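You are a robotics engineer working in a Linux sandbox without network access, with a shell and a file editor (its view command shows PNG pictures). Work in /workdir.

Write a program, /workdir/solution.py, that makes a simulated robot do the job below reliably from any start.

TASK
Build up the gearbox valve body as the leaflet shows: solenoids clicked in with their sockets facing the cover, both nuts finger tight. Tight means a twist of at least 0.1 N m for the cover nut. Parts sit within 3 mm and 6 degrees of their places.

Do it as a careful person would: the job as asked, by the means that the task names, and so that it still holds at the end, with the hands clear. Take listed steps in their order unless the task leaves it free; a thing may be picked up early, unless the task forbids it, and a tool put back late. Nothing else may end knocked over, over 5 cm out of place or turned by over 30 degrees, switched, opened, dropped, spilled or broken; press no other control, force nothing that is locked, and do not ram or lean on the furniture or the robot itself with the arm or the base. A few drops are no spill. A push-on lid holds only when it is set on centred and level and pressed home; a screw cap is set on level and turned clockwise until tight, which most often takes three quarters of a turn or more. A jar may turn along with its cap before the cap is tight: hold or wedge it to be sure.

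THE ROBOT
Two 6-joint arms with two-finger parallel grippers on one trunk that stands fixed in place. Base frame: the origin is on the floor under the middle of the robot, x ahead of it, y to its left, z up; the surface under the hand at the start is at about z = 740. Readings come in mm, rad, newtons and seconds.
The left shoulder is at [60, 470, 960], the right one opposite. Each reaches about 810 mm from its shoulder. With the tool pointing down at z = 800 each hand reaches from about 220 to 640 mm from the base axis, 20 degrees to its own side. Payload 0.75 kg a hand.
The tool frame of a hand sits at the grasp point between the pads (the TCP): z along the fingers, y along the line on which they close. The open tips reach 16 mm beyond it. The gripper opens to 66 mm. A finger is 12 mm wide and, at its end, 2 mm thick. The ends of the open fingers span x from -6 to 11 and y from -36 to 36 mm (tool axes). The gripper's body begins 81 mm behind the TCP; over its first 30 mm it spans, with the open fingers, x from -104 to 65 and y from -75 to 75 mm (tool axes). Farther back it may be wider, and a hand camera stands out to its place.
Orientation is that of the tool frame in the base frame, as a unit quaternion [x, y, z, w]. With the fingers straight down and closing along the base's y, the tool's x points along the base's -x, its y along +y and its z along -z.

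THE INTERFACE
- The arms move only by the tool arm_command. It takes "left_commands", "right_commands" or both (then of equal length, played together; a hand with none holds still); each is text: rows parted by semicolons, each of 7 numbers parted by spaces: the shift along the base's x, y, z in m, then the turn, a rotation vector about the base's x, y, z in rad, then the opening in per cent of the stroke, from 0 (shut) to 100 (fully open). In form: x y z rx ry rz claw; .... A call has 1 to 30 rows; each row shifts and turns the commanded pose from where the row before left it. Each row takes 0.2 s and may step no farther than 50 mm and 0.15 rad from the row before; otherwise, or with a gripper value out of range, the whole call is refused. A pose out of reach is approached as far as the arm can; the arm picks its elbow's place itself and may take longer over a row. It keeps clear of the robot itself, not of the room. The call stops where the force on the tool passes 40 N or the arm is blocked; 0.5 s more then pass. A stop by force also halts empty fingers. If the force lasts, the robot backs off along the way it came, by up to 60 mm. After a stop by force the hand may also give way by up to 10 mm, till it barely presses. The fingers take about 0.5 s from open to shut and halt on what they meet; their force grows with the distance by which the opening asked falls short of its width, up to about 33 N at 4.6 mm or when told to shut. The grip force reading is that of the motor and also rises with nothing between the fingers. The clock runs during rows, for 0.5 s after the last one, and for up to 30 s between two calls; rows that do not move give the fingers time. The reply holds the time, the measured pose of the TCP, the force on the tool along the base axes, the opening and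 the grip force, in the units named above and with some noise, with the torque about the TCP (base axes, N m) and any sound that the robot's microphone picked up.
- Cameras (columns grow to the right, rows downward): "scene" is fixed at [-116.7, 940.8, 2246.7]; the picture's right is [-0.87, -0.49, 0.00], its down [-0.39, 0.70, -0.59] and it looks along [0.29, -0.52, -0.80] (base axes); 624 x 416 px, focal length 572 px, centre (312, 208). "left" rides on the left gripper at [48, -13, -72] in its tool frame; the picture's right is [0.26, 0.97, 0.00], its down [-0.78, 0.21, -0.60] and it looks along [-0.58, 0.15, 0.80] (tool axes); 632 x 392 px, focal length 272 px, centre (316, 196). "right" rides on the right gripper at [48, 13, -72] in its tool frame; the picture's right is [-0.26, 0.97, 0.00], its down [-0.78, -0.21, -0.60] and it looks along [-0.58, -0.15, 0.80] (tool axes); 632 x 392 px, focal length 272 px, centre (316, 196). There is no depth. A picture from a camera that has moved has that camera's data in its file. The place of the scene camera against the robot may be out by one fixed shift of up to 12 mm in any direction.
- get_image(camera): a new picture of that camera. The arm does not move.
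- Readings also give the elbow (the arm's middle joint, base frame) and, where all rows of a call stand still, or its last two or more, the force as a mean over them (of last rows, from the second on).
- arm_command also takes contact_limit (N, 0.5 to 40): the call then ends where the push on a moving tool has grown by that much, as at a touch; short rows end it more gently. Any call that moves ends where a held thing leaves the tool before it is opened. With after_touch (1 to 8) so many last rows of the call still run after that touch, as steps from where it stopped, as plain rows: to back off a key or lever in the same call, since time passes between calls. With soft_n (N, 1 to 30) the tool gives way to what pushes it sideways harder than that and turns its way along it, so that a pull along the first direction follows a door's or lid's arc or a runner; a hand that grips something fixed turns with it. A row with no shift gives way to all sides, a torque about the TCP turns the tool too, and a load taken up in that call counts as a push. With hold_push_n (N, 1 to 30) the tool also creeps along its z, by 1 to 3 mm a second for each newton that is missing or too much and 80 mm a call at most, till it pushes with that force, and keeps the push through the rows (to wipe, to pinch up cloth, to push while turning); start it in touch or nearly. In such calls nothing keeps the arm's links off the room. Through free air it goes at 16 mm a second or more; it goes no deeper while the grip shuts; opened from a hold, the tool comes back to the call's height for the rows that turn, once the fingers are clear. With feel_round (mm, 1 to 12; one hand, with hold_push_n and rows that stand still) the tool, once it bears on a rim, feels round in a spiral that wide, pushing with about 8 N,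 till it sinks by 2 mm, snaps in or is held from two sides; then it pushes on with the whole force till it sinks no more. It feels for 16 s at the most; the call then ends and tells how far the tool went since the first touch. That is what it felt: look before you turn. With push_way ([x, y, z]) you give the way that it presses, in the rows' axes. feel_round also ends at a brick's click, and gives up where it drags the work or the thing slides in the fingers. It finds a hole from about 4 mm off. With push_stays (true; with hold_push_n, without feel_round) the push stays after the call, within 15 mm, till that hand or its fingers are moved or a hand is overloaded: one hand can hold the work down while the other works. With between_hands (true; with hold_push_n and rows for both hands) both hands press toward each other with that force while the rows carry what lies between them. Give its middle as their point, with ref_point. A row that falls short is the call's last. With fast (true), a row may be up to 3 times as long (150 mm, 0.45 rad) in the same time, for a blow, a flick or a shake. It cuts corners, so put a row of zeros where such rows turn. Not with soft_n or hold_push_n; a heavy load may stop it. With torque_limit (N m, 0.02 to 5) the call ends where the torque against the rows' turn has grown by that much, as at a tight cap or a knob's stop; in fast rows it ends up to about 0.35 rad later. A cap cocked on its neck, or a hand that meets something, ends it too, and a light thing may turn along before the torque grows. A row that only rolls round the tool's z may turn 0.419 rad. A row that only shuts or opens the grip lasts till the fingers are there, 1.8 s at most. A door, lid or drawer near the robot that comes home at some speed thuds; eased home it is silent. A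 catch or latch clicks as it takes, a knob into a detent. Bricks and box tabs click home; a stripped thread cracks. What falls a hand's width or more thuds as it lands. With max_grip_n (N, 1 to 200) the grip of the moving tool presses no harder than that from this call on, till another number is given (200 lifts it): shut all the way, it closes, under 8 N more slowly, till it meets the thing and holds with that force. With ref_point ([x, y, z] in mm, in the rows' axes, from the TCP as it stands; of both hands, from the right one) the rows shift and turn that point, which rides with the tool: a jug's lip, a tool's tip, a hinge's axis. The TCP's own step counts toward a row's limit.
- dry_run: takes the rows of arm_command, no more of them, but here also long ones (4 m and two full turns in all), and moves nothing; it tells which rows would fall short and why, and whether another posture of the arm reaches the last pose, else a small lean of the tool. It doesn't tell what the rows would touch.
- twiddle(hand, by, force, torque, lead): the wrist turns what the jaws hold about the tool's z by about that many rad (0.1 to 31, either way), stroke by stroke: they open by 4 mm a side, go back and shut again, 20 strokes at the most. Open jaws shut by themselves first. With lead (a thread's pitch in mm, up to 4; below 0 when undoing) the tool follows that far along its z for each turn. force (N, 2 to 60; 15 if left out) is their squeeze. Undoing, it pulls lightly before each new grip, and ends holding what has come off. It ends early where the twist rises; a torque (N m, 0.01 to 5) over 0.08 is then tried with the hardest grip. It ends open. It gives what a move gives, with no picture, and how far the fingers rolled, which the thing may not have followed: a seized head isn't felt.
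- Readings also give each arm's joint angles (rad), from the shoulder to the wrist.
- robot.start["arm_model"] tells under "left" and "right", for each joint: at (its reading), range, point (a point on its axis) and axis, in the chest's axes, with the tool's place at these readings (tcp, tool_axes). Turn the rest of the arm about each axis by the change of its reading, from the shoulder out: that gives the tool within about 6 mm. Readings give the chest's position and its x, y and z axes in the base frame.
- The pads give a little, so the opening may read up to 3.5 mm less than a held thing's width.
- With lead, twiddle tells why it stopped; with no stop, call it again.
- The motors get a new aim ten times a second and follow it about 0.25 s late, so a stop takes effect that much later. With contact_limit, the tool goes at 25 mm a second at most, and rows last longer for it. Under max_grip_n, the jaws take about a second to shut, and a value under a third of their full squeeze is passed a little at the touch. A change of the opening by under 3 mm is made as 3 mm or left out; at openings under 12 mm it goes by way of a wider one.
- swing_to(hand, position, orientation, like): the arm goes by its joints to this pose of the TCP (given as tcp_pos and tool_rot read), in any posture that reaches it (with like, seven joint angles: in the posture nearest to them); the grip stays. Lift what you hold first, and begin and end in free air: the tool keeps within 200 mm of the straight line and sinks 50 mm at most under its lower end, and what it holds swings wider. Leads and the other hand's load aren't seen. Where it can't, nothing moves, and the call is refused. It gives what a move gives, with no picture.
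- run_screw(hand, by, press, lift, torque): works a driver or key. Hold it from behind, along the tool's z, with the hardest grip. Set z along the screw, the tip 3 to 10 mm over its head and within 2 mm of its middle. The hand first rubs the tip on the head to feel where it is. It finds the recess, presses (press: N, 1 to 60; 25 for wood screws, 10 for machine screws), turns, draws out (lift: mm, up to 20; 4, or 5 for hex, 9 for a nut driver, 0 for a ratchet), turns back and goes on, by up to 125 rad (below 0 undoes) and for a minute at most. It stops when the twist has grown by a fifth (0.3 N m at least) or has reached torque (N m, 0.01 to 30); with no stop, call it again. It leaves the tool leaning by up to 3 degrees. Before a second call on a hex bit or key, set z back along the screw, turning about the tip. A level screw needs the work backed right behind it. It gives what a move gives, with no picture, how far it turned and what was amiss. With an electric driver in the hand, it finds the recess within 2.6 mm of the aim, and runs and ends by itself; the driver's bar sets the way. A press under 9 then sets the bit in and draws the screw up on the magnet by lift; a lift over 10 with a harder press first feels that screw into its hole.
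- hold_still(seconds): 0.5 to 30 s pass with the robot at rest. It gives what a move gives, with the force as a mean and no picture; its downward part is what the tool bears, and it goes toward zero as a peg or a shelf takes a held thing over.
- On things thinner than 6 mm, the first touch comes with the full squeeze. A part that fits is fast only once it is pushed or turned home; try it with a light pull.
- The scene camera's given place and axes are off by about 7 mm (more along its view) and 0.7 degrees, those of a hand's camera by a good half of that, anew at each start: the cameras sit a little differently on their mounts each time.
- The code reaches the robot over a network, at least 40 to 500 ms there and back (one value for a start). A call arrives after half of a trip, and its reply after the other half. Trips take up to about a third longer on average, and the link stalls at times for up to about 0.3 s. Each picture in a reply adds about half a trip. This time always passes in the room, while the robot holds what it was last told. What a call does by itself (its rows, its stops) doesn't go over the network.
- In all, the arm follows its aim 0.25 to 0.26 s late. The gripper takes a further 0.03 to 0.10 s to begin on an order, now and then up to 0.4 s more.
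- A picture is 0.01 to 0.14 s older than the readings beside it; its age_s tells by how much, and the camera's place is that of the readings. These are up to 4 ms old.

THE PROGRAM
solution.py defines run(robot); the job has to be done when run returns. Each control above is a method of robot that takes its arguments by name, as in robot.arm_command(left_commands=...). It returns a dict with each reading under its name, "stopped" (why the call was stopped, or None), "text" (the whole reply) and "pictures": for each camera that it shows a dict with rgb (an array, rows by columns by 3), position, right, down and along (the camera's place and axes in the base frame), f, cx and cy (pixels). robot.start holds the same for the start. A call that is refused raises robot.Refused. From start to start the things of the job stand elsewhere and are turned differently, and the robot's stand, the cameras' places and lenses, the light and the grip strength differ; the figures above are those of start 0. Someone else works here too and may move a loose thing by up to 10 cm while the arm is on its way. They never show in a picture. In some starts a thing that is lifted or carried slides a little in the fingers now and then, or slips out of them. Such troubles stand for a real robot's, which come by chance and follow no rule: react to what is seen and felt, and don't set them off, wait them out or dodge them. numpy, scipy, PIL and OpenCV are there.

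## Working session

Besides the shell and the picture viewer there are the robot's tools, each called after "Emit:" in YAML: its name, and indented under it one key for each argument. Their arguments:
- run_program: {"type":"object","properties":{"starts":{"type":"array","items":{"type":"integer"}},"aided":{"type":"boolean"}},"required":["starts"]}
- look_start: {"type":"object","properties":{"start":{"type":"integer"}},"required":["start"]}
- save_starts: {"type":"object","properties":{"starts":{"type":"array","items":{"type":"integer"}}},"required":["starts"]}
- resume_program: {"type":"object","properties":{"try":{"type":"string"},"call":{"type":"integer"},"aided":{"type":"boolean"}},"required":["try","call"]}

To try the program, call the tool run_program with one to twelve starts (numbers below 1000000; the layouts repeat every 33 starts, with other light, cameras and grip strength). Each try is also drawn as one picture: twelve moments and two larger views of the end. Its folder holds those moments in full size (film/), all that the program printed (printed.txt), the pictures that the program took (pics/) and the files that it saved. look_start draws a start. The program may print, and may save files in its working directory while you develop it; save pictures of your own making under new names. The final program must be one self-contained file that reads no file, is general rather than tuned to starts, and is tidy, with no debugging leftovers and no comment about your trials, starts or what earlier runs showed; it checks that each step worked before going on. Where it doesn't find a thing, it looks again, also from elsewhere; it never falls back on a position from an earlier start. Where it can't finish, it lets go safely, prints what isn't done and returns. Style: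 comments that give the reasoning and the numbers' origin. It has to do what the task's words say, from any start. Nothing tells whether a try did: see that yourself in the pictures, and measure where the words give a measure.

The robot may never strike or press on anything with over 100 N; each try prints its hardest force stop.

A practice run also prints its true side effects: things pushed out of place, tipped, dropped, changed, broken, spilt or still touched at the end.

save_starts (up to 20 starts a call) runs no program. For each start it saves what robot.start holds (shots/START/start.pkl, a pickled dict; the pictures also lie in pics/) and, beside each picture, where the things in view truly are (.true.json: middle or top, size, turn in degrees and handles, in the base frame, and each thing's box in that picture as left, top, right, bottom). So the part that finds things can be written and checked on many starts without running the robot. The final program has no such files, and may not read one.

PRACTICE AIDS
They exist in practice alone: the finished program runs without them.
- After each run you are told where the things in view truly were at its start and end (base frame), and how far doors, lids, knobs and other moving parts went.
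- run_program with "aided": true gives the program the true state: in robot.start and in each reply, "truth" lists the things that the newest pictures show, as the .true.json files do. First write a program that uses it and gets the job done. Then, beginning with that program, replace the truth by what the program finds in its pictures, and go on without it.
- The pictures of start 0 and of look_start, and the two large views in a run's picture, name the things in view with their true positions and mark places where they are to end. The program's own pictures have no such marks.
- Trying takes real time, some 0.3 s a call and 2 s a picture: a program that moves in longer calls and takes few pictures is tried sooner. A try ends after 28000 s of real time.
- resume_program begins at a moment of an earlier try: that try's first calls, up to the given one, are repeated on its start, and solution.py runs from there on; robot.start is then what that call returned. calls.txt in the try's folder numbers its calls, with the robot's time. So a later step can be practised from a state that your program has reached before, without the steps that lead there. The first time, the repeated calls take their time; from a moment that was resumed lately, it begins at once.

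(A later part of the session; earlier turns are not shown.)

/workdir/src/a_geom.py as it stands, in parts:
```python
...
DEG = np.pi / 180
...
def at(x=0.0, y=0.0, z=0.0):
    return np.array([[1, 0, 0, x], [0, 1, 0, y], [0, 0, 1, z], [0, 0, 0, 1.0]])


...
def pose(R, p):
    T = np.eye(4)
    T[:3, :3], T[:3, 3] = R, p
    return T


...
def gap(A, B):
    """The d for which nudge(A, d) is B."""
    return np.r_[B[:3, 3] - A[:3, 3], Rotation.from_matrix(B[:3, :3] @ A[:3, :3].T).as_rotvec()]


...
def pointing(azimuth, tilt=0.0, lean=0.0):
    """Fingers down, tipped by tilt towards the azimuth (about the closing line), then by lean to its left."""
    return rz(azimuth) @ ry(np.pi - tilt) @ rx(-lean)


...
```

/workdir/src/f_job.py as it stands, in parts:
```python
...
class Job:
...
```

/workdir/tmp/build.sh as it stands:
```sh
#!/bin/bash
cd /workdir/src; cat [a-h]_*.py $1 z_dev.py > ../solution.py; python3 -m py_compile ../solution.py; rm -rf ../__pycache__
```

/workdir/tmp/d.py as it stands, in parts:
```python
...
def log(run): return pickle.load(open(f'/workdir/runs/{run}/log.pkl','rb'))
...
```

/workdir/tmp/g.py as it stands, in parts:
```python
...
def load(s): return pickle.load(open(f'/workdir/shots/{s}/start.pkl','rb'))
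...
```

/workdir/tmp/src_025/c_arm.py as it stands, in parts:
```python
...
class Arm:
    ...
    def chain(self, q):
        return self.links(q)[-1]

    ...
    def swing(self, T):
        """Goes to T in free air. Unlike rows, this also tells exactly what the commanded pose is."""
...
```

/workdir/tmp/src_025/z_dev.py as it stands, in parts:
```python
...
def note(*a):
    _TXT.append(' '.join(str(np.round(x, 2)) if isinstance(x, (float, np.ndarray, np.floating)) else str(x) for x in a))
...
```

```bash
cd /workdir; sed -n 290,520p src/f_job.py
```

```text
                break
        T = seat.T @ carry.last @ inv(arm.hold)
        T = at(z=max(0, min(0, seat.floor) + 1 - apply(T, finger_points(arm.width))[:, 2].min())) @ T  # the tips stay off the body
        arm.slide(T, gap(T, arm.tool())[2], 0, seat.T[:3, 3], min(15, kind.push))
        note('    down', gap(T, arm.tool()) * [1, 1, 1, 57, 57, 57], force(arm))
        self.push(arm, T, seat, kind.push if home else 4)
        self.let_go(arm, seat.T, seat.floor)

    @staticmethod
    def push(arm, T, seat, most):
        """Presses down in steps of about 6 N, up to most or until the part snaps in."""
        arm.way = np.sign(arm.joints(at(z=-10) @ T)[0] - arm.joints(T)[0] + 1e-4 * arm.way)
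        for step in np.linspace(0, most, int(most / 7) + 2)[1:]:
            if arm.snapped or not arm.press(T, seat.T[:3, 3], step):
                break
            note('    press', step, gap(T, arm.tool()) * [1, 1, 1, 57, 57, 57], force(arm), arm.width)

    def inspect(self, arm, part, T, floor, doubt):
        """How much higher than T the part stands there, which is about doubt or less, or None if it is not seen."""
        view = arm.look()
        self.check_body(arm, view)
        fit = part.kind.track(view, at(z=doubt - 4) @ T, spread(0.6, 0.6, doubt, 0.02, 0.02, 0.3 if part.kind is NUT else 0.06), floor)
        sure = part.kind.sureness(view, part.paint, fit)
        note('    misfit', view.id, fit.hits, fit.share, sure, gap(T, fit.T) * [1, 1, 1, 57, 57, 57], np.sqrt(fit.cov[2, 2]))
        return gap(T, fit.T)[2] if sure > 0.4 else None

    def tamp(self, arm, part, seat, high, push):
        """Pushes the part down with the fingertips. Returns how much too high they find it then."""
        kind, options = part.kind, []
        for tilt in TILTS:
            tips = (4.5 + min(4.9, tilt / DEG), 0, 16.3)
            options += [(tilt, seat.T @ pointing(azimuth, tilt) @ inv(at(*tips)))
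                        for azimuth in (np.arange(-30, 31, 10) * DEG if kind is PIPE else np.arange(-90, 91, 15) * DEG)]
        cost = self.bench.strain(arm, [T for _, T in options], kind.span, part) + [(tilt / (20 * DEG)) ** 2 for tilt, _ in options]
        T = options[cost.argmin()][1]
        note('  tamp', high, push, cost.min(), options[cost.argmin()][0] / DEG)
        arm.opening = kind.span
        self.travel(arm, at(z=high + 6) @ T)
        arm.settle(at(z=high + 5) @ T, (4.5, 0, 16), 1.0, 2.5)
        arm.follow(arm.line(at(z=high + 5) @ T, T, 3))
        self.push(arm, T, seat, push)
        felt = gap(T, arm.tool())[2]
        arm.relax()
        self.guard(arm, arm.move(at(z=15) @ arm.tool(), 8))
        arm.opening = kind.width + 2 * kind.room
        self.guard(arm, arm.move(at(z=15) @ arm.tool(), 8))
        return felt

    def finish(self, carry):
        """Checks that the part is home, and pushes it down until it is. For a solenoid only the click tells."""
        arm, part, seat, kind = carry.arm, carry.part, carry.seat, carry.part.kind
        felt = np.inf
        for tries_left in (2, 1, 0):
            if kind is SOLENOID and arm.snapped:
                return
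            high = self.inspect(arm, part, seat.T, seat.floor, 4)
            if high is None:
                raise Trouble("it is not to be seen in its place")
            if kind is not SOLENOID and (high < 1.2 or abs(felt) < 1.8):
                return
            if tries_left:
                felt = self.tamp(arm, part, seat, max(high, 0), {SOLENOID: 33, SPRING: 4}.get(kind, 25))
        raise Trouble("it does not go home")

    def start_nut(self, carry):
        """Turns the nut onto its stud until a light pull no longer lifts it."""
        arm, seat = carry.arm, carry.seat
        say = lambda t, T: note('    ' + t, gap(T, arm.tool())[:3], arm.q[5], force(arm), arm.reply[arm.name + '_moment'], arm.width)
        for touch in self.tries(carry):
            middle = arm.q[5]
            arm.follow(arm.line(at(z=4) @ touch, at(z=-4) @ touch, 4))
            say('on', touch)
            # About the nut's own axis, which may lie a little beside that of the wrist.
            turned = [touch @ arm.hold @ rz(-a) @ inv(arm.hold) for a in np.linspace(0, ROLL - arm.side * middle, 20)]
            arm.follow([arm.joints(at(z=-4) @ T)[0] for T in turned])
            say('forth', turned[-1])
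            arm.follow(arm.line(turned[-1], at(z=12) @ turned[-1], 4))
            say('pull', turned[-1])
            self.guard(arm, True)
            if gap(turned[-1], arm.tool())[2] < 9 and arm.reply[arm.name + "_wrist_force"][2] < -8:
                break
            arm.roll(middle)
        arm.relax()
        arm.part, carry.part.T, carry.part.floor = None, at(*seat.T[:2, 3], seat.mouth + NUT.height - 0.5), seat.floor

    def tighten(self, carry):
        """Runs the nut down, five flats and so 1.04 mm of its M8 thread at a stroke."""
        arm, part, seat = carry.arm, carry.part, carry.seat
        say = lambda t, T: note('    ' + t, gap(T, arm.tool())[:3], arm.q[5], force(arm), arm.reply[arm.name + '_moment'], arm.width)
        for _ in range(14):
            T = arm.tipped(at(*seat.T[:2, 3], part.T[2, 3]) @ carry.last @ inv(carry.hold), seat.T[:3, 3])
            here, T = (T @ rz(roll - arm.side * arm.joints(T)[0][5]) for roll in (arm.side * arm.q[5], -ROLL))
            arm.grip(28)
            arm.move(at(z=7) @ here, 7)
            arm.roll(-ROLL * arm.side)
            arm.follow(arm.line(at(z=7) @ T, T, 4))
            say('open', T)
            arm.settle(T, (0, 0, 11), 1.0, 1.5)
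            arm.grip(0)
            say('shut', T)
            tight = self.twist(arm)
            if tight:
                break
            part.T = at(*seat.T[:2, 3], max(part.T[2, 3] - 1.04, seat.T[2, 3] + 0.5))
        arm.grip(28)
        arm.move(at(z=35) @ arm.tool(), 8)
        arm.roll(0.0)
        high = self.inspect(arm, part, seat.T, seat.floor, 4)
        if not tight or high is None or high > 2.5:
            raise Trouble("it has not come down tight")

    @staticmethod
    def twist(arm):
        """Turns the nut through one stroke. Returns whether it has come tight on the way."""
        free = arm.width
        while arm.side * arm.q[5] < ROLL - 0.1:
            if arm.roll(ROLL * arm.side, 0.18, torque_limit=0.15) or "torque" not in (arm.reply["stopped"] or ""):
                break
            # A stop takes the twist off again, so it is put back and measured; the wrist's friction makes up
            # 0.04 N m of the reading at most. Towards 0.3 N m the nut's corners prise the pads apart by a millimetre.
            arm.roll(arm.q[5] + 0.22 * arm.side, 0.06)
            note('    tight?', arm.q[5], arm.reply[arm.name + '_moment'], arm.width, free)
            if arm.reply[arm.name + "_moment"][2] + 0.1 * np.clip(arm.width - free, 0, 0.6) > 0.19:
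                return True
        return False

    # -- the steps of the job

    def place(self, carry, home):
        """Lets go of the part at the carry's seat; home tells whether it is to stay there."""
        if carry.dragged:
            self.drag(carry)
        elif carry.seat.mouth == TABLE:
            self.set_down(carry)
        elif carry.part.kind is NUT:
            self.start_nut(carry)
        else:
            self.insert(carry, home)

    def recover(self, carry):
        """After a mishap, puts back what is still in the hand, or else finds out where the part has got to."""
        arm, part, seat = carry.arm, carry.part, carry.seat
        self.bench.shunned.append(part.T @ carry.first @ inv(carry.hold))
        if arm.part:
            origin = Seat(part.kind, part.paint, (0, 0), 0, part.floor)
            origin.T = part.T
            with contextlib.suppress(Trouble):
                return self.place(carry._replace(seat=origin, last=carry.first), False)
            self.let_down(arm)
        for T, turn, floor in ((seat.T, carry.last, seat.floor), (part.T, carry.first, part.floor)):
            if floor > TABLE:  # it may have stayed in a hole at either end, and may stand out of it
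                arm.opening = min(STROKE, carry.width + 24)
                with contextlib.suppress(Trouble):
                    self.travel(arm, at(z=part.kind.depth + 40) @ T @ turn @ inv(carry.hold))
                high = self.inspect(arm, part, T, floor, 10)
                if high is not None:
                    part.T, part.floor = at(z=high) @ T, floor
                    return None
        return self.seek(arm, part)

    def let_down(self, arm):
        """Lowers what the hand holds until it touches something, and lets go."""
        if arm.part:
            foot = apply(arm.tool() @ arm.hold, (0, 0, -arm.part.kind.height))
            arm.move(at(z=TABLE - foot[2]) @ arm.tool(), 5, contact_limit=12)
            arm.part = None
            arm.grip(min(STROKE, arm.width + 12))

    def choose(self, seat):
        """The next carry for the seat. A part that is on its way comes first and a fallen one last."""
        bench, sort = self.bench, (seat.kind, seat.paint)
        for _ in range(3):
            parts = [part for part in bench.loose if (part.kind.upright, part.paint) == sort]
            standing = [part for part in parts if part.kind is seat.kind]
            for some in filter(None, ([part for part in standing if part.stops], standing)):
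                carry = plan(bench, self.arms, some, seat)
                if carry.cost < 80:
                    return carry
            carry = cheapest(carry for part in parts if part not in standing for carry in turnovers(bench, self.arms, part))
            if carry and carry.cost < 80:
                return carry
            # What is out of reach may have been a false sighting.
            bench.doubted += parts
            bench.loose = [part for part in bench.loose if part not in parts]
            arm = next(arm for arm in self.arms if arm.name == seat.kind.side)
            self.search(collections.Counter({sort: max(1, len(parts))}), self.sweep(arm) + self.sweep(arm.partner), True)
        raise Trouble("none was found within reach")

    def fit(self, seat):
        """Takes a part of the right sort to the seat, by way of stopovers where needed, and makes it fast there."""
        resume = False
        for _ in range(16):
            if not resume:
                carry = self.choose(seat)
            arm, part = carry.arm, carry.part
            note(seat.kind.name, seat.paint, arm.name, 'stop' if carry.seat is not seat else '', carry.seat.T[:2, 3], carry.grip, carry.cost, heading(carry.first) / DEG, heading(carry.last) / DEG, 'call', self.robot.n, 'resume' * resume, 'turnover' * (part.kind is not seat.kind))
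            try:
                if not resume:
                    self.pick(carry)
                    arm.snapped = False
                    self.place(carry, carry.seat is seat)
                    part.stops += 1
                if carry.seat is seat:
                    (self.tighten if seat.kind is NUT else self.finish)(carry)
                    self.bench.loose.remove(part)
                    self.bench.fitted.append(part)
                    return
                if part.kind is not seat.kind:
                    self.seek(arm, part)
            except (Trouble, self.robot.Refused) as trouble:
                note('ASTRAY', trouble)
                self.recover(carry)
                # A part that is in its seat is finished from there; if that fails too, it is taken out again.
                resume = part in self.bench.loose and seat.holds(part) and (seat.kind is NUT or not resume)
        raise Trouble("too many tries have failed")

    def prepare(self):
        for arm in self.arms[::-1]:
            arm.swing(arm.rest)
            arm.parked = True
        for arm in self.arms:
            arm.errors[12:] = self.arms[0].errors[12:]
            self.calibrate(arm)
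            self.search(collections.Counter((seat.kind, seat.paint) for seat in LEAFLET if seat.kind.side == arm.name), self.sweep(arm), False)
            self.park(arm)
```

```bash
cd /workdir; ls runs | tail -8; for d in runs/028*; do echo $d; ls $d; done | head -40; grep -h "out of reach" runs/028*/notes.txt | cut -c1-400 | head -30
```

```text
027_start1
027_start13
027_start2
027_start6
028_start1
028_start13
028_start2
028_start6
runs/028_start1
calls.txt
film
film.png
log.pkl
notes.txt
pics
printed.txt
solution.py
runs/028_start13
calls.txt
film
film.png
log.pkl
notes.txt
pics
printed.txt
solution.py
runs/028_start2
calls.txt
film
film.png
log.pkl
notes.txt
pics
printed.txt
solution.py
runs/028_start6
calls.txt
film
film.png
log.pkl
notes.txt
pics
printed.txt
solution.py
  #82 t=151.8 arm_command None ["right hand out of reach, approached as far as the arm can: row 9 (row 9: the arm would meet the robot's body; short by 9.0 mm and 0.0 rad)"]
  #176 t=322.2 arm_command None ["right hand out of reach, approached as far as the arm can: row 15 (row 15: the arm would meet the robot's body; short by 17.0 mm and 0.0 rad)"]
  #194 t=364.2 arm_command None ["right hand out of reach, approached as far as the arm can: row 9 (row 9: the arm would meet the robot's body; short by 3.0 mm and 0.0 rad)"]
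  #218 t=416.3 arm_command None ["right hand out of reach, approached as far as the arm can: row 6 (row 6: the arm would meet the robot's body; short by 11.0 mm and 0.0 rad)"]
  #369 t=664.7 arm_command None ["right hand out of reach, approached as far as the arm can: row 12 (row 12: the arm would meet the robot's body; short by 14.0 mm and 0.0 rad)"]
  #492 t=883.9 arm_command None ["right hand out of reach, approached as far as the arm can: row 19 (row 19: the arm would meet the robot's body; short by 7.0 mm and 0.0 rad)"]
  #69 t=126.3 arm_command None ["right hand out of reach, approached as far as the arm can: row 14 (row 14: the arm would meet the robot's body; short by 16.0 mm and 0.0 rad)"]
  #72 t=138.0 arm_command None ["right hand out of reach, approached as far as the arm can: row 11 (row 11: the arm would meet the robot's body; short by 13.0 mm and 0.0 rad)"]
  #245 t=459.5 arm_command None ["left hand out of reach, approached as far as the arm can: row 22 (row 22: the arm would meet the robot's body; short by 5.0 mm and 0.0 rad)"]
  #267 t=510.3 arm_command None ["right hand out of reach, approached as far as the arm can: row 5 (row 5: the arm would meet the robot's body; short by 10.0 mm and 0.0 rad)"]
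  #372 t=723.4 arm_command None ["right hand out of reach, approached as far as the arm can: row 11 (row 11: the arm would meet the robot's body; short by 7.0 mm and 0.0 rad)"]
  #472 t=925.0 arm_command None ["right hand out of reach, approached as far as the arm can: row 10 (row 10: the arm would meet the robot's body; short by 11.0 mm and 0.0 rad)"]
  #68 t=127.0 arm_command None ["right hand out of reach, approached as far as the arm can: row 10 (row 10: the arm would meet the robot's body; short by 4.0 mm and 0.0 rad)"]
  #239 t=440.1 arm_command None ["right hand out of reach, approached as far as the arm can: row 6 (row 6: the arm would meet the robot's body; short by 15.0 mm and 0.0 rad)"]
  #257 t=479.0 arm_command None ["right hand out of reach, approached as far as the arm can: row 2 (row 2: the arm would meet the robot's body; short by 12.0 mm and 0.0 rad)"]
  #341 t=630.9 arm_command None ["right hand out of reach, approached as far as the arm can: row 12 (row 12: the arm would meet the robot's body; short by 12.0 mm and 0.0 rad)"]
  #438 t=802.6 arm_command None ["right hand out of reach, approached as far as the arm can: row 5 (row 5: the arm would meet the robot's body; short by 16.0 mm and 0.0 rad)"]
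  #459 t=850.1 arm_command None ["right hand out of reach, approached as far as the arm can: row 9 (row 9: the arm would meet the robot's body; short by 10.0 mm and 0.0 rad)"]
  #493 t=932.4 arm_command None ["right hand out of reach, approached as far as the arm can: row 13 (row 13: the arm would meet the robot's body; short by 8.0 mm and 0.0 rad)"]
```

```bash
cd /workdir; cat tmp/n.sh; cat tmp/d.py; python3 - <<'E'
import pickle
s=pickle.load(open('shots/0/start.pkl','rb'))
print(s.keys())
print(s['arm_model'])
print(s['text'][:3000])
E
```

```text
#!/bin/bash
sed 's/  */ /g; s/\[ /[/g; s/ \]/]/g' /workdir/runs/$1/notes.txt | cut -c1-${2:-230}
import sys,pickle,time,glob
for _f in sorted(glob.glob('/workdir/src/[a-h]_*.py')): exec(compile(open(_f).read(),_f,'exec'))
np.set_printoptions(suppress=True,linewidth=200,precision=2)
from v import grid,plot
def log(run): return pickle.load(open(f'/workdir/runs/{run}/log.pkl','rb'))
def views(run,L=None):
    out=[]
    for e in (L or log(run)):
        if e[0]=='view':
            v=View(cv2.imdecode(e[3],1),e[5],(316,196),e[4],e[6],e[7]); v.id,v.name,v.tool,v.width,v.q,v.errors=e[1],e[2],*e[6:10]; out.append(v)
    return out
def u8(v,gam=1): return (255*(np.clip(v.rgb,0,255)/255)**gam).astype(np.uint8)
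def lab(im,t): im=np.ascontiguousarray(im); cv2.putText(im,str(t),(4,im.shape[0]-6),0,.6,(0,255,0),2); return im
def dots(im,uv,s=1,c=(0,255,0)):
    for p in uv:
        if np.isfinite(p).all() and abs(p).max()<5000: cv2.circle(im,tuple(np.round(((p+.5)*s-.5)*8).astype(int)),6,c,-1,cv2.LINE_AA,3)
def balance(V):
    for name in ('left','right'):
        g=np.stack(np.meshgrid(np.arange(-15,35,5.),np.arange(-60,120,5.)),-1).reshape(-1,2); P=np.c_[g,0*g[:,0]]
        c=np.vstack([sample(v.rgb,v.project(P)[None])[0] for v in V[:16] if v.name==name]); c=c[np.isfinite(c[:,0])]; c=c[c.sum(1)>np.percentile(c.sum(1),50)]
        w=np.median(c/c.mean(1,keepdims=True),0).astype(np.float32)
        for v in V:
            if v.name==name: v.rgb=v.rgb/w
    return V
def crop(v,K,T,floor=-1e9,txt='',z=4,h=150,gam=.8):
    c=v.project(apply(T,(0,0,-K.height/3))); M=np.array([[z,0,h-z*c[0]],[0,z,h-z*c[1]]]); im=cv2.warpAffine(u8(v,gam),M,(2*h,2*h),flags=cv2.INTER_CUBIC)
    e=K.edges(v,T,floor)
    if len(e): dots(im,(v.project(apply(T,e[:,:3]))-c)*z+h)
    cv2.putText(im,txt,(2,12),0,.45,(255,255,255),1); return im
dict_keys(['stopped', 'text', 't', 'left_tcp_pos', 'left_tool_rot', 'left_wrist_force', 'left_moment', 'left_opening', 'left_gripper_force', 'left_joint angles', 'left_elbow', 'right_tcp_pos', 'right_tool_rot', 'right_wrist_force', 'right_moment', 'right_opening', 'right_gripper_force', 'right_joint angles', 'right_elbow', 'chest position', 'chest axes', 'pictures', 'arm_model'])
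{'left': {'at': [0.91211, 0.31416, 0.0, 1.31476, 0.00052, 1.52804, 0.9074], 'range': [[-3.05433, 3.05433], [-1.81514, 1.22173], [0.0, 0.0], [0.03491, 3.10669], [-3.05433, 3.05433], [-1.8326, 2.19911], [-3.05433, 3.05433]], 'point': [[60.0, 470.0, -48.0], [60.0, 470.0, 0.0], [60.0, 470.0, 0.0], [151.4, 351.9, 266.9], [273.6, 194.0, 255.3], [334.7, 115.1, 249.5], [333.7, 116.3, 144.7]], 'axis': [[0.0, 0.0, -1.0], [0.7908, 0.6121, 0.0], [0.0, 0.0, 0.0], [0.7908, 0.6121, 0.0], [-0.6111, 0.7894, 0.0581], [0.7908, 0.6121, -0.0005], [0.0099, -0.0119, 0.9999]], 'slides': [False, False, False, False, False, False, False], 'tcp': [332.8, 117.4, 49.8], 'tool_axes': [[-1.0, 0.0037, 0.0091], [0.0038, 0.9999, 0.0118], [-0.0091, 0.0119, -0.9999]]}, 'right': {'at': [0.87528, 0.11292, 0.0, 1.3165, -0.0014, 1.72857, 0.87005], 'range': [[-3.05433, 3.05433], [-1.81514, 1.22173], [0.0, 0.0], [0.03491, 3.10669], [-3.05433, 3.05433], [-1.8326, 2.19911], [-3.05433, 3.05433]], 'point': [[60.0, -470.0, -48.1], [60.0, -470.0, 0.0], [60.0, -470.0, 0.0], [119.6, -398.6, 291.4], [246.5, -246.6, 319.5], [309.9, -170.6, 333.6], [308.9, -172.0, 228.9]], 'axis': [[0.0, 0.0, 1.0], [-0.7677, 0.6408, 0.0], [0.0, 0.0, 0.0], [-0.7677, 0.6408, 0.0], [0.6344, 0.7601, 0.1408], [-0.7676, 0.641, -0.0014], [-0.0095, -0.0135, -0.9999]], 'slides': [False, False, False, False, False, False, False], 'tcp': [308.1, -173.3, 133.9], 'tool_axes': [[-1.0, -0.0042, 0.0087], [-0.0044, 0.9999, -0.0134], [-0.0087, -0.0135, -0.9999]]}}
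t: 0.0
left_tcp_pos: [332.8, 117.7, 1009.8]
left_tool_rot: [0.002, 1.0, 0.006, -0.004]
left_wrist_force: [-0.2, -0.3, -0.6]
left_moment: [0.01, 0.0, -0.01]
left_opening: 66.0
left_gripper_force: 0.1
left_joint angles: [0.913, 0.314, 0.0, 1.314, 0.0, 1.529, 0.908]
left_elbow: [150.9, 351.9, 1226.9]
right_tcp_pos: [308.0, -173.1, 1094.1]
right_tool_rot: [-0.003, 1.0, -0.007, -0.004]
right_wrist_force: [-0.5, -0.2, -0.8]
right_moment: [0.01, 0.02, 0.02]
right_opening: 66.0
right_gripper_force: 0.0
right_joint angles: [0.874, 0.113, 0.0, 1.316, -0.002, 1.728, 0.869]
right_elbow: [120.0, -398.8, 1251.0]
chest position: [0.0, -0.0, 960.0]
chest axes: [[1.0, 0.0004, 0.0], [-0.0004, 1.0, 0.0], [0.0, 0.0, 1.0]]
```

```bash
cd /workdir/tmp; cat > k1.py <<'E'
from d import *
import os
for run in sorted(os.listdir('../runs')):
    try: L=log(run)
    except Exception: continue
    for e in L:
        if e[0]=='call' and "meet the robot" in e[4].get('text',''):
            r=e[4]; n='right' if 'right hand out' in r['text'] else 'left'
            T=pose(Rotation.from_quat(r[n+'_tool_rot']).as_matrix(), r[n+'_tcp_pos'])
            print(run,e[1],n,T[:3,3],'z',T[:3,2],'x',T[:3,0],'wrist',T[:3,3]-200*T[:3,2],'elb',np.array(r[n+'_elbow']),np.array(r[n+'_joint angles']))
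E
OMP_NUM_THREADS=1 python3 k1.py
```

```text
028_start1 82 right [342.   70.3 833.1] z [ 0.97  0.1  -0.22] x [-0.21 -0.09 -0.97] wrist [147.87  50.88 877.13] elb [ 108.2 -184.1 1057.8] [ 1.4   1.05  0.    1.17 -1.55  1.23  2.12]
028_start1 176 right [323.5 -38.1 826.4] z [ 0.58 -0.36 -0.73] x [ 0.67 -0.31  0.68] wrist [207.23  32.95 972.8 ] elb [ 133.9 -219.1 1117.7] [ 1.29  0.83  0.    1.25 -0.74  1.37 -1.12]
028_start1 194 right [324.4 -36.8 825.2] z [ 0.58 -0.35 -0.73] x [ 0.67 -0.31  0.68] wrist [207.79  33.21 971.83] elb [ 133.8 -218.  1116.8] [ 1.28  0.83  0.    1.24 -0.74  1.36 -1.12]
028_start1 218 right [322.5 -38.9 827.5] z [ 0.58 -0.36 -0.73] x [ 0.66 -0.31  0.68] wrist [206.29  33.18 973.45] elb [ 132.9 -219.2 1118.9] [ 1.29  0.83  0.    1.25 -0.74  1.38 -1.12]
028_start1 369 right [335.6  74.  850.7] z [ 0.78  0.11 -0.62] x [0.6  0.18 0.78] wrist [179.79  52.79 974.29] elb [ 120.1 -208.8 1107.8] [ 1.34  0.87  0.    1.16 -1.04  1.02 -1.49]
028_start1 492 right [325.6 -38.9 827.2] z [ 0.58 -0.36 -0.73] x [ 0.66 -0.31  0.68] wrist [208.95  33.19 972.78] elb [ 133.9 -219.1 1117.9] [ 1.28  0.83  0.    1.24 -0.74  1.38 -1.13]
028_start13 69 right [323.2 -27.6 834.4] z [ 0.61 -0.36 -0.7 ] x [ 0.63 -0.32  0.71] wrist [200.41  44.46 974.86] elb [ 130.1 -214.1 1111. ] [ 1.3   0.86  0.    1.19 -0.77  1.42 -1.1 ]
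028_start2 72 right [310.   71.1 844.1] z [ 0.9   0.4  -0.19] x [-0.18 -0.07 -0.98] wrist [130.47  -8.16 882.69] elb [ 101.3 -205.  1107. ] [ 1.42  0.87  0.    1.54 -1.88  1.05  2.44]
028_start2 245 left [225.9  32.  823.7] z [ 0.01  0.01 -1.  ] x [-0.26  0.96  0.  ] wrist [ 224.61   30.97 1023.69] elb [ 135.   271.1 1179.9] [ 1.21  0.57  0.    1.54 -0.01  1.03 -0.08]
028_start2 267 right [314.6 -33.9 819.7] z [ 0.55 -0.31 -0.78] x [ 0.67 -0.39  0.63] wrist [205.18  28.11 975.21] elb [ 132.1 -221.9 1123.8] [ 1.29  0.81  0.    1.28 -0.69  1.31 -1.05]
028_start2 372 right [313.6 -34.7 819.5] z [ 0.54 -0.31 -0.78] x [ 0.67 -0.4   0.63] wrist [204.67  27.7  975.2 ] elb [ 132.  -221.9 1124. ] [ 1.29  0.81  0.    1.28 -0.69  1.31 -1.05]
028_start2 472 right [312.  -33.3 821. ] z [ 0.55 -0.31 -0.78] x [ 0.67 -0.39  0.63] wrist [202.44  28.17 976.62] elb [ 130.9 -222.  1124.9] [ 1.29  0.81  0.    1.28 -0.69  1.31 -1.05]
028_start6 68 right [301.9 -20.3 826.7] z [ 0.93 -0.17 -0.32] x [-0.32  0.04 -0.95] wrist [115.52  14.68 890.25] elb [  90.9 -199.  1099. ] [ 1.46  0.9   0.    1.44 -1.29  1.4   2.31]
028_start6 239 right [315.5 -25.2 829.9] z [ 0.61 -0.3  -0.73] x [ 0.66 -0.33  0.68] wrist [193.51  34.16 976.85] elb [ 127.1 -218.9 1121.8] [ 1.31  0.81  0.    1.26 -0.76  1.33 -1.08]
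028_start6 257 right [316.8 -24.9 829.7] z [ 0.6  -0.29 -0.74] x [ 0.66 -0.33  0.67] wrist [195.96  33.74 977.89] elb [ 128.  -220.  1122.1] [ 1.31  0.81  0.    1.26 -0.75  1.32 -1.09]
028_start6 341 right [332.3  96.6 865.5] z [ 0.84  0.   -0.54] x [0.53 0.03 0.84] wrist [163.36  95.81 972.55] elb [ 111.9 -186.1 1060.9] [ 1.39  1.04  0.    0.83 -1.06  1.26 -1.44]
028_start6 438 right [314.5 -24.8 829.1] z [ 0.6  -0.29 -0.74] x [ 0.67 -0.33  0.67] wrist [194.01  32.66 978.03] elb [ 127.  -220.  1123.9] [ 1.31  0.81  0.    1.27 -0.75  1.31 -1.08]
028_start6 459 right [314.2 -23.4 830.1] z [ 0.61 -0.29 -0.74] x [ 0.66 -0.33  0.67] wrist [193.08  35.28 978.04] elb [ 126.  -219.  1121.9] [ 1.31  0.81  0.    1.26 -0.75  1.33 -1.08]
028_start6 493 right [316.6 -25.6 828.9] z [ 0.61 -0.3  -0.74] x [ 0.66 -0.33  0.68] wrist [195.44  34.26 976.33] elb [ 127.2 -219.  1121. ] [ 1.31  0.82  0.    1.26 -0.75  1.33 -1.08]
```

View /workdir/runs/028_start1/film.png

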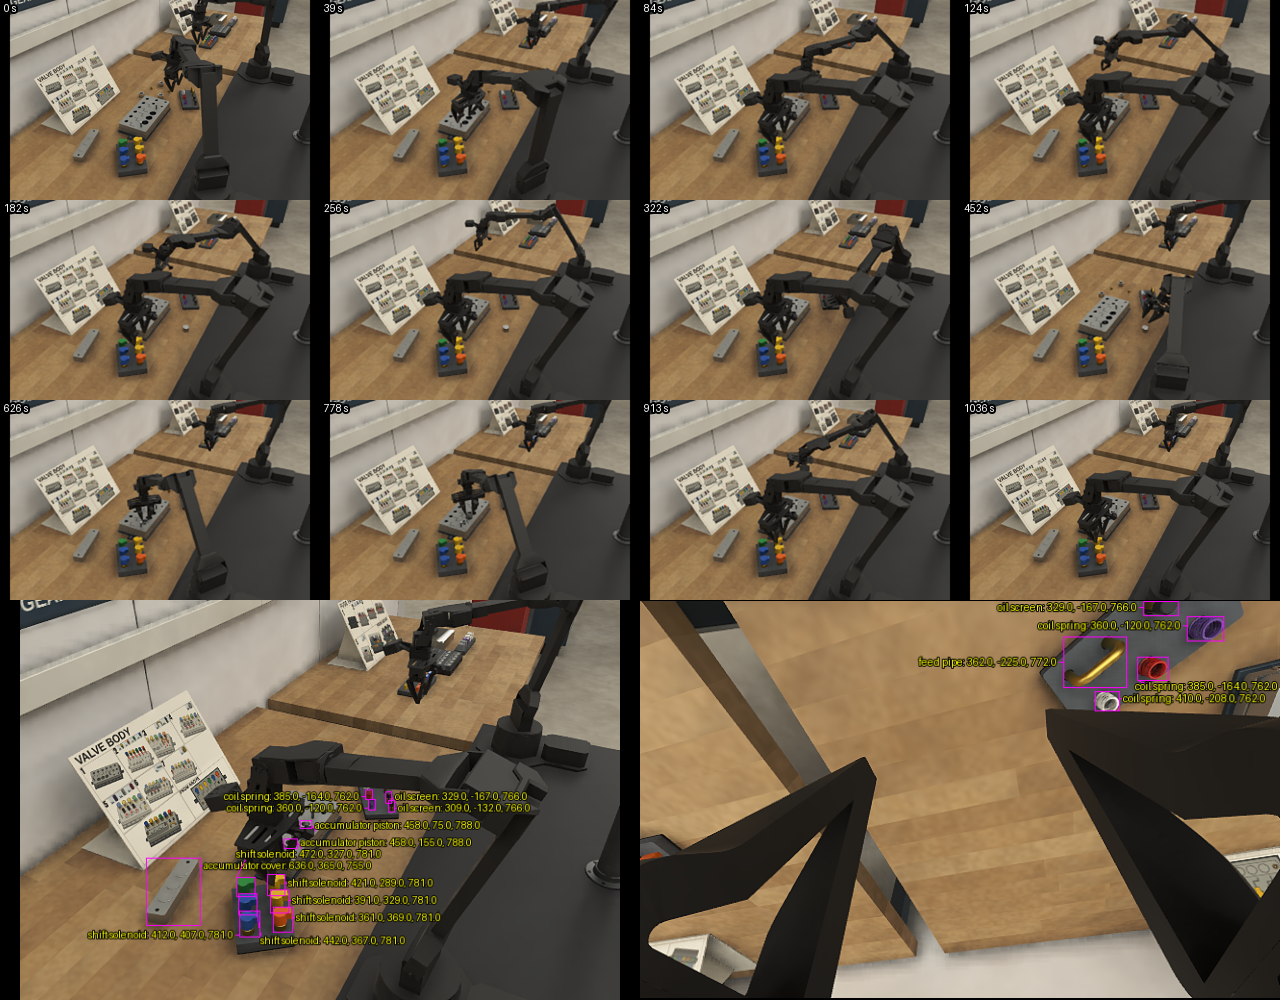

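```bash
cd /workdir; cat > src/xd.py <<'E'
def run(robot):
    job = Job(robot)
    arm = job.arms[1]; left = job.arms[0]
    left.swing(left.rest)
    import re
    for y in (-250, -180, -120, -60, 0, 60):
        for z in (780, 900, 1020):
            for az, tilt in ((0, 0), (90, 0), (180, 0), (0, 45), (180, -40)):
                T = at(400, y, z) @ pointing(az * DEG, tilt * DEG)
                now = arm.chain(arm.q)
                d = gap(now, T)
                if (az, tilt) != (0, 0):
                    pass
                rows = [np.r_[d[:3] / 1000, d[3:], 100]] + [np.r_[-0.01, 0, 0, 0, 0, 0, 100]] * 29
                try:
                    r = robot.dry_run(right_commands=";".join(" ".join(f"{v:.6f}" for v in row) for row in rows))
                    note(y, z, az, tilt, r['text'][:600].replace('\n', ' | '))
                except robot.Refused as e: note(y, z, az, tilt, 'refused', e)
E
tmp/build.sh xd.py
```

```text
(no output)
```

Emit:
run_program:
  starts: [1]

```text
start 1: the program ran to its end; ended at 25 s after 91 calls; force stops 0; side effects: none; picture: runs/029_start1/film.png
truly, at the start (base frame, mm): accumulator piston middle [514.0, -132.0, 752.0], turned -68.0 degrees; coil spring middle [385.0, -164.0, 762.0], turned -61.0 degrees; accumulator piston middle [620.0, -99.0, 752.0], turned -56.0 degrees; coil spring middle [410.0, -208.0, 762.0], turned -61.0 degrees; accumulator piston middle [571.0, -254.0, 752.0], turned -73.0 degrees; coil spring middle [360.0, -120.0, 762.0], turned -61.0 degrees; oil screen middle [309.0, -132.0, 766.0], turned -61.0 degrees; oil screen middle [329.0, -167.0, 766.0], turned -61.0 degrees; feed pipe middle [362.0, -225.0, 772.0], turned -61.0 degrees; accumulator cover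 middle [636.0, 365.0, 755.0], turned -77.0 degrees; shift solenoid middle [412.0, 407.0, 781.0], turned -53.0 degrees; shift solenoid middle [442.0, 367.0, 781.0], turned -53.0 degrees; shift solenoid middle [472.0, 327.0, 781.0], turned -53.0 degrees; shift solenoid middle [361.0, 369.0, 781.0], turned -53.0 degrees; shift solenoid middle [391.0, 329.0, 781.0], turned -53.0 degrees; shift solenoid middle [421.0, 289.0, 781.0], turned -53.0 degrees
truly, at the end (base frame, mm): accumulator piston middle [514.0, -132.0, 752.0], turned -68.0 degrees; coil spring middle [385.0, -164.0, 762.0], turned -61.0 degrees; accumulator piston middle [620.0, -99.0, 752.0], turned -56.0 degrees; coil spring middle [410.0, -208.0, 762.0], turned -61.0 degrees; accumulator piston middle [571.0, -254.0, 752.0], turned -73.0 degrees; coil spring middle [360.0, -120.0, 762.0], turned -61.0 degrees; oil screen middle [309.0, -132.0, 766.0], turned -61.0 degrees; oil screen middle [329.0, -167.0, 766.0], turned -61.0 degrees; feed pipe middle [362.0, -225.0, 772.0], turned -61.0 degrees; accumulator cover middle [636.0, 365.0, 755.0], turned -77.0 degrees; shift solenoid middle [412.0, 407.0, 781.0], turned -53.0 degrees; shift solenoid middle [442.0, 367.0, 781.0], turned -53.0 degrees; shift solenoid middle [472.0, 327.0, 781.0], turned -53.0 degrees; shift solenoid middle [361.0, 369.0, 781.0], turned -53.0 degrees; shift solenoid middle [391.0, 329.0, 781.0], turned -53.0 degrees; shift solenoid middle [421.0, 289.0, 781.0], turned -53.0 degrees
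```

```bash
cd /workdir; grep -v "^  #" runs/029_start1/notes.txt | cut -c1-260 | head -100
```

```text
-250 780 0 0 right hand would fall short: row 21, 22, 23, 24, 25, 26, 27, 28, 29, 30 (row 21: the arm would meet the robot's body; short by 7.0 mm and 0.0 rad; no clear posture reaches the last pose from here)
-250 780 90 0 right hand would fall short: row 18, 19, 20, 21, 22, 23, 24, 25, 26, 27, 28, 29, 30 (row 18: the arm would meet the robot's body; short by 7.0 mm and 0.0 rad; no clear posture reaches the last pose from here)
-250 780 180 0 right hand would fall short: row 21, 22, 23, 24, 25, 26, 27, 28, 29, 30 (row 21: the arm would meet the robot's body; short by 4.0 mm and 0.0 rad; no clear posture reaches the last pose from here)
-250 780 0 45 right hand would fall short: row 14, 15, 16, 17, 18, 19, 20, 21, 22, 23, 24, 25, 26, 27, 28, 29, 30 (row 14: the arm would meet the robot's body; short by 12.0 mm and 0.0 rad; no clear posture reaches the last pose from here)
-250 780 180 -40 right hand would fall short: row 8, 9, 10, 11, 12, 13, 14, 15, 16, 17, 18, 19, 20, 21, 22, 23, 24, 25, 26, 27, 28, 29, 30 (row 8: the arm would meet the robot's body; short by 11.0 mm and 0.0 rad; no clear posture reaches the last pose from he
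-250 900 0 0 every row is in reach
-250 900 90 0 every row is in reach
-250 900 180 0 every row is in reach
-250 900 0 45 every row is in reach
-250 900 180 -40 every row is in reach
-250 1020 0 0 every row is in reach
-250 1020 90 0 every row is in reach
-250 1020 180 0 every row is in reach
-250 1020 0 45 every row is in reach
-250 1020 180 -40 every row is in reach
-180 780 0 0 right hand would fall short: row 21, 22, 23, 24, 25, 26, 27, 28, 29, 30 (row 21: the arm would meet the robot's body; short by 7.0 mm and 0.0 rad; no clear posture reaches the last pose from here)
-180 780 90 0 right hand would fall short: row 18, 19, 20, 21, 22, 23, 24, 25, 26, 27, 28, 29, 30 (row 18: the arm would meet the robot's body; short by 7.0 mm and 0.0 rad; no clear posture reaches the last pose from here)
-180 780 180 0 right hand would fall short: row 21, 22, 23, 24, 25, 26, 27, 28, 29, 30 (row 21: the arm would meet the robot's body; short by 4.0 mm and 0.0 rad; no clear posture reaches the last pose from here)
-180 780 0 45 right hand would fall short: row 14, 15, 16, 17, 18, 19, 20, 21, 22, 23, 24, 25, 26, 27, 28, 29, 30 (row 14: the arm would meet the robot's body; short by 12.0 mm and 0.0 rad; no clear posture reaches the last pose from here)
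-180 780 180 -40 right hand would fall short: row 8, 9, 10, 11, 12, 13, 14, 15, 16, 17, 18, 19, 20, 21, 22, 23, 24, 25, 26, 27, 28, 29, 30 (row 8: the arm would meet the robot's body; short by 11.0 mm and 0.0 rad; no clear posture reaches the last pose from he
-180 900 0 0 every row is in reach
-180 900 90 0 every row is in reach
-180 900 180 0 every row is in reach
-180 900 0 45 every row is in reach
-180 900 180 -40 every row is in reach
-180 1020 0 0 every row is in reach
-180 1020 90 0 every row is in reach
-180 1020 180 0 every row is in reach
-180 1020 0 45 every row is in reach
-180 1020 180 -40 every row is in reach
-120 780 0 0 right hand would fall short: row 21, 22, 23, 24, 25, 26, 27, 28, 29, 30 (row 21: the arm would meet the robot's body; short by 6.0 mm and 0.0 rad; no clear posture reaches the last pose from here)
-120 780 90 0 right hand would fall short: row 18, 19, 20, 21, 22, 23, 24, 25, 26, 27, 28, 29, 30 (row 18: the arm would meet the robot's body; short by 7.0 mm and 0.0 rad; no clear posture reaches the last pose from here)
-120 780 180 0 right hand would fall short: row 21, 22, 23, 24, 25, 26, 27, 28, 29, 30 (row 21: the arm would meet the robot's body; short by 4.0 mm and 0.0 rad; no clear posture reaches the last pose from here)
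-120 780 0 45 right hand would fall short: row 14, 15, 16, 17, 18, 19, 20, 21, 22, 23, 24, 25, 26, 27, 28, 29, 30 (row 14: the arm would meet the robot's body; short by 12.0 mm and 0.0 rad; no clear posture reaches the last pose from here)
-120 780 180 -40 right hand would fall short: row 8, 9, 10, 11, 12, 13, 14, 15, 16, 17, 18, 19, 20, 21, 22, 23, 24, 25, 26, 27, 28, 29, 30 (row 8: the arm would meet the robot's body; short by 11.0 mm and 0.0 rad; no clear posture reaches the last pose from he
-120 900 0 0 every row is in reach
-120 900 90 0 every row is in reach
-120 900 180 0 every row is in reach
-120 900 0 45 every row is in reach
-120 900 180 -40 every row is in reach
-120 1020 0 0 every row is in reach
-120 1020 90 0 every row is in reach
-120 1020 180 0 every row is in reach
-120 1020 0 45 every row is in reach
-120 1020 180 -40 every row is in reach
-60 780 0 0 right hand would fall short: row 21, 22, 23, 24, 25, 26, 27, 28, 29, 30 (row 21: the arm would meet the robot's body; short by 6.0 mm and 0.0 rad; no clear posture reaches the last pose from here)
-60 780 90 0 right hand would fall short: row 18, 19, 20, 21, 22, 23, 24, 25, 26, 27, 28, 29, 30 (row 18: the arm would meet the robot's body; short by 7.0 mm and 0.0 rad; no clear posture reaches the last pose from here)
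-60 780 180 0 right hand would fall short: row 21, 22, 23, 24, 25, 26, 27, 28, 29, 30 (row 21: the arm would meet the robot's body; short by 4.0 mm and 0.0 rad; no clear posture reaches the last pose from here)
-60 780 0 45 right hand would fall short: row 14, 15, 16, 17, 18, 19, 20, 21, 22, 23, 24, 25, 26, 27, 28, 29, 30 (row 14: the arm would meet the robot's body; short by 12.0 mm and 0.0 rad; no clear posture reaches the last pose from here)
-60 780 180 -40 right hand would fall short: row 8, 9, 10, 11, 12, 13, 14, 15, 16, 17, 18, 19, 20, 21, 22, 23, 24, 25, 26, 27, 28, 29, 30 (row 8: the arm would meet the robot's body; short by 11.0 mm and 0.0 rad; no clear posture reaches the last pose from her
-60 900 0 0 every row is in reach
-60 900 90 0 every row is in reach
-60 900 180 0 every row is in reach
-60 900 0 45 every row is in reach
-60 900 180 -40 every row is in reach
-60 1020 0 0 every row is in reach
-60 1020 90 0 every row is in reach
-60 1020 180 0 every row is in reach
-60 1020 0 45 every row is in reach
-60 1020 180 -40 every row is in reach
0 780 0 0 right hand would fall short: row 21, 22, 23, 24, 25, 26, 27, 28, 29, 30 (row 21: the arm would meet the robot's body; short by 6.0 mm and 0.0 rad; no clear posture reaches the last pose from here)
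0 780 90 0 right hand would fall short: row 18, 19, 20, 21, 22, 23, 24, 25, 26, 27, 28, 29, 30 (row 18: the arm would meet the robot's body; short by 7.0 mm and 0.0 rad; no clear posture reaches the last pose from here)
0 780 180 0 right hand would fall short: row 21, 22, 23, 24, 25, 26, 27, 28, 29, 30 (row 21: the arm would meet the robot's body; short by 4.0 mm and 0.0 rad; no clear posture reaches the last pose from here)
0 780 0 45 right hand would fall short: row 14, 15, 16, 17, 18, 19, 20, 21, 22, 23, 24, 25, 26, 27, 28, 29, 30 (row 14: the arm would meet the robot's body; short by 12.0 mm and 0.0 rad; no clear posture reaches the last pose from here)
0 780 180 -40 right hand would fall short: row 8, 9, 10, 11, 12, 13, 14, 15, 16, 17, 18, 19, 20, 21, 22, 23, 24, 25, 26, 27, 28, 29, 30 (row 8: the arm would meet the robot's body; short by 11.0 mm and 0.0 rad; no clear posture reaches the last pose from here)
0 900 0 0 every row is in reach
0 900 90 0 every row is in reach
0 900 180 0 every row is in reach
0 900 0 45 every row is in reach
0 900 180 -40 every row is in reach
0 1020 0 0 right hand would fall short: row 1, 2, 3, 4, 5, 6 (row 1: the arm is stretched; short by 43.0 mm and 0.0 rad; another posture of the arm reaches the last pose)
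0 1020 90 0 right hand would fall short: row 1, 2, 3, 4, 5, 6, 7 (row 1: the arm is stretched; short by 45.0 mm and 0.279 rad; another posture of the arm reaches the last pose)
0 1020 180 0 right hand would fall short: row 1, 2, 3, 4, 5, 6, 7 (row 1: the arm is stretched; short by 51.0 mm and 0.646 rad; another posture of the arm reaches the last pose)
0 1020 0 45 every row is in reach
0 1020 180 -40 every row is in reach
60 780 0 0 right hand would fall short: row 1, 2, 3, 4, 5, 21, 22, 23, 24, 25, 26, 27, 28, 29, 30 (row 1: joint 2 at its end (1 is at the shoulder); short by 37.0 mm and 0.0 rad; no clear posture reaches the last pose from here)
60 780 90 0 right hand would fall short: row 1, 2, 3, 4, 5, 18, 19, 20, 21, 22, 23, 24, 25, 26, 27, 28, 29, 30 (row 1: joint 2 at its end (1 is at the shoulder); short by 39.0 mm and 0.14 rad; no clear posture reaches the last pose from here)
60 780 180 0 right hand would fall short: row 1, 2, 3, 4, 5, 6, 21, 22, 23, 24, 25, 26, 27, 28, 29, 30 (row 1: joint 2 at its end (1 is at the shoulder); short by 46.0 mm and 0.332 rad; no clear posture reaches the last pose from here)
60 780 0 45 right hand would fall short: row 14, 15, 16, 17, 18, 19, 20, 21, 22, 23, 24, 25, 26, 27, 28, 29, 30 (row 14: the arm would meet the robot's body; short by 13.0 mm and 0.0 rad; no clear posture reaches the last pose from here)
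60 780 180 -40 right hand would fall short: row 8, 9, 10, 11, 12, 13, 14, 15, 16, 17, 18, 19, 20, 21, 22, 23, 24, 25, 26, 27, 28, 29, 30 (row 8: the arm would meet the robot's body; short by 11.0 mm and 0.0 rad; no clear posture reaches the last pose from here
60 900 0 0 right hand would fall short: row 1, 2, 3, 4, 5, 6, 7, 8 (row 1: the arm is stretched; short by 59.0 mm and 0.0 rad; another posture of the arm reaches the last pose)
60 900 90 0 right hand would fall short: row 1, 2, 3, 4, 5, 6, 7, 8 (row 1: the arm is stretched; short by 63.0 mm and 0.279 rad; another posture of the arm reaches the last pose)
60 900 180 0 right hand would fall short: row 1, 2, 3, 4, 5, 6, 7, 8, 9 (row 1: the arm is stretched; short by 71.0 mm and 0.628 rad; another posture of the arm reaches the last pose)
60 900 0 45 every row is in reach
60 900 180 -40 every row is in reach
60 1020 0 0 right hand would fall short: row 1, 2, 3, 4, 5, 6, 7, 8, 9, 10, 11, 12, 13, 14, 15, 16, 17, 18, 19, 20 (row 1: the arm is stretched; short by 107.0 mm and 0.0 rad; another posture of the arm reaches the last pose)
60 1020 90 0 right hand would fall short: row 1, 2, 3, 4, 5, 6, 7, 8, 9, 10, 11, 12, 13, 14, 15, 16, 17, 18, 19, 20 (row 1: the arm is stretched; short by 108.0 mm and 0.559 rad; another posture of the arm reaches the last pose)
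60 1020 180 0 right hand would fall short: row 1, 2, 3, 4, 5, 6, 7, 8, 9, 10, 11, 12, 13, 14, 15, 16, 17, 18, 19, 20, 21, 22 (row 1: the arm is stretched; short by 113.0 mm and 1.169 rad; another posture of the arm reaches the last pose)
60 1020 0 45 every row is in reach
60 1020 180 -40 right hand would fall short: row 1, 2, 3 (row 1: the arm is stretched; short by 49.0 mm and 0.506 rad; another posture of the arm reaches the last pose)
cpu 0.11
```

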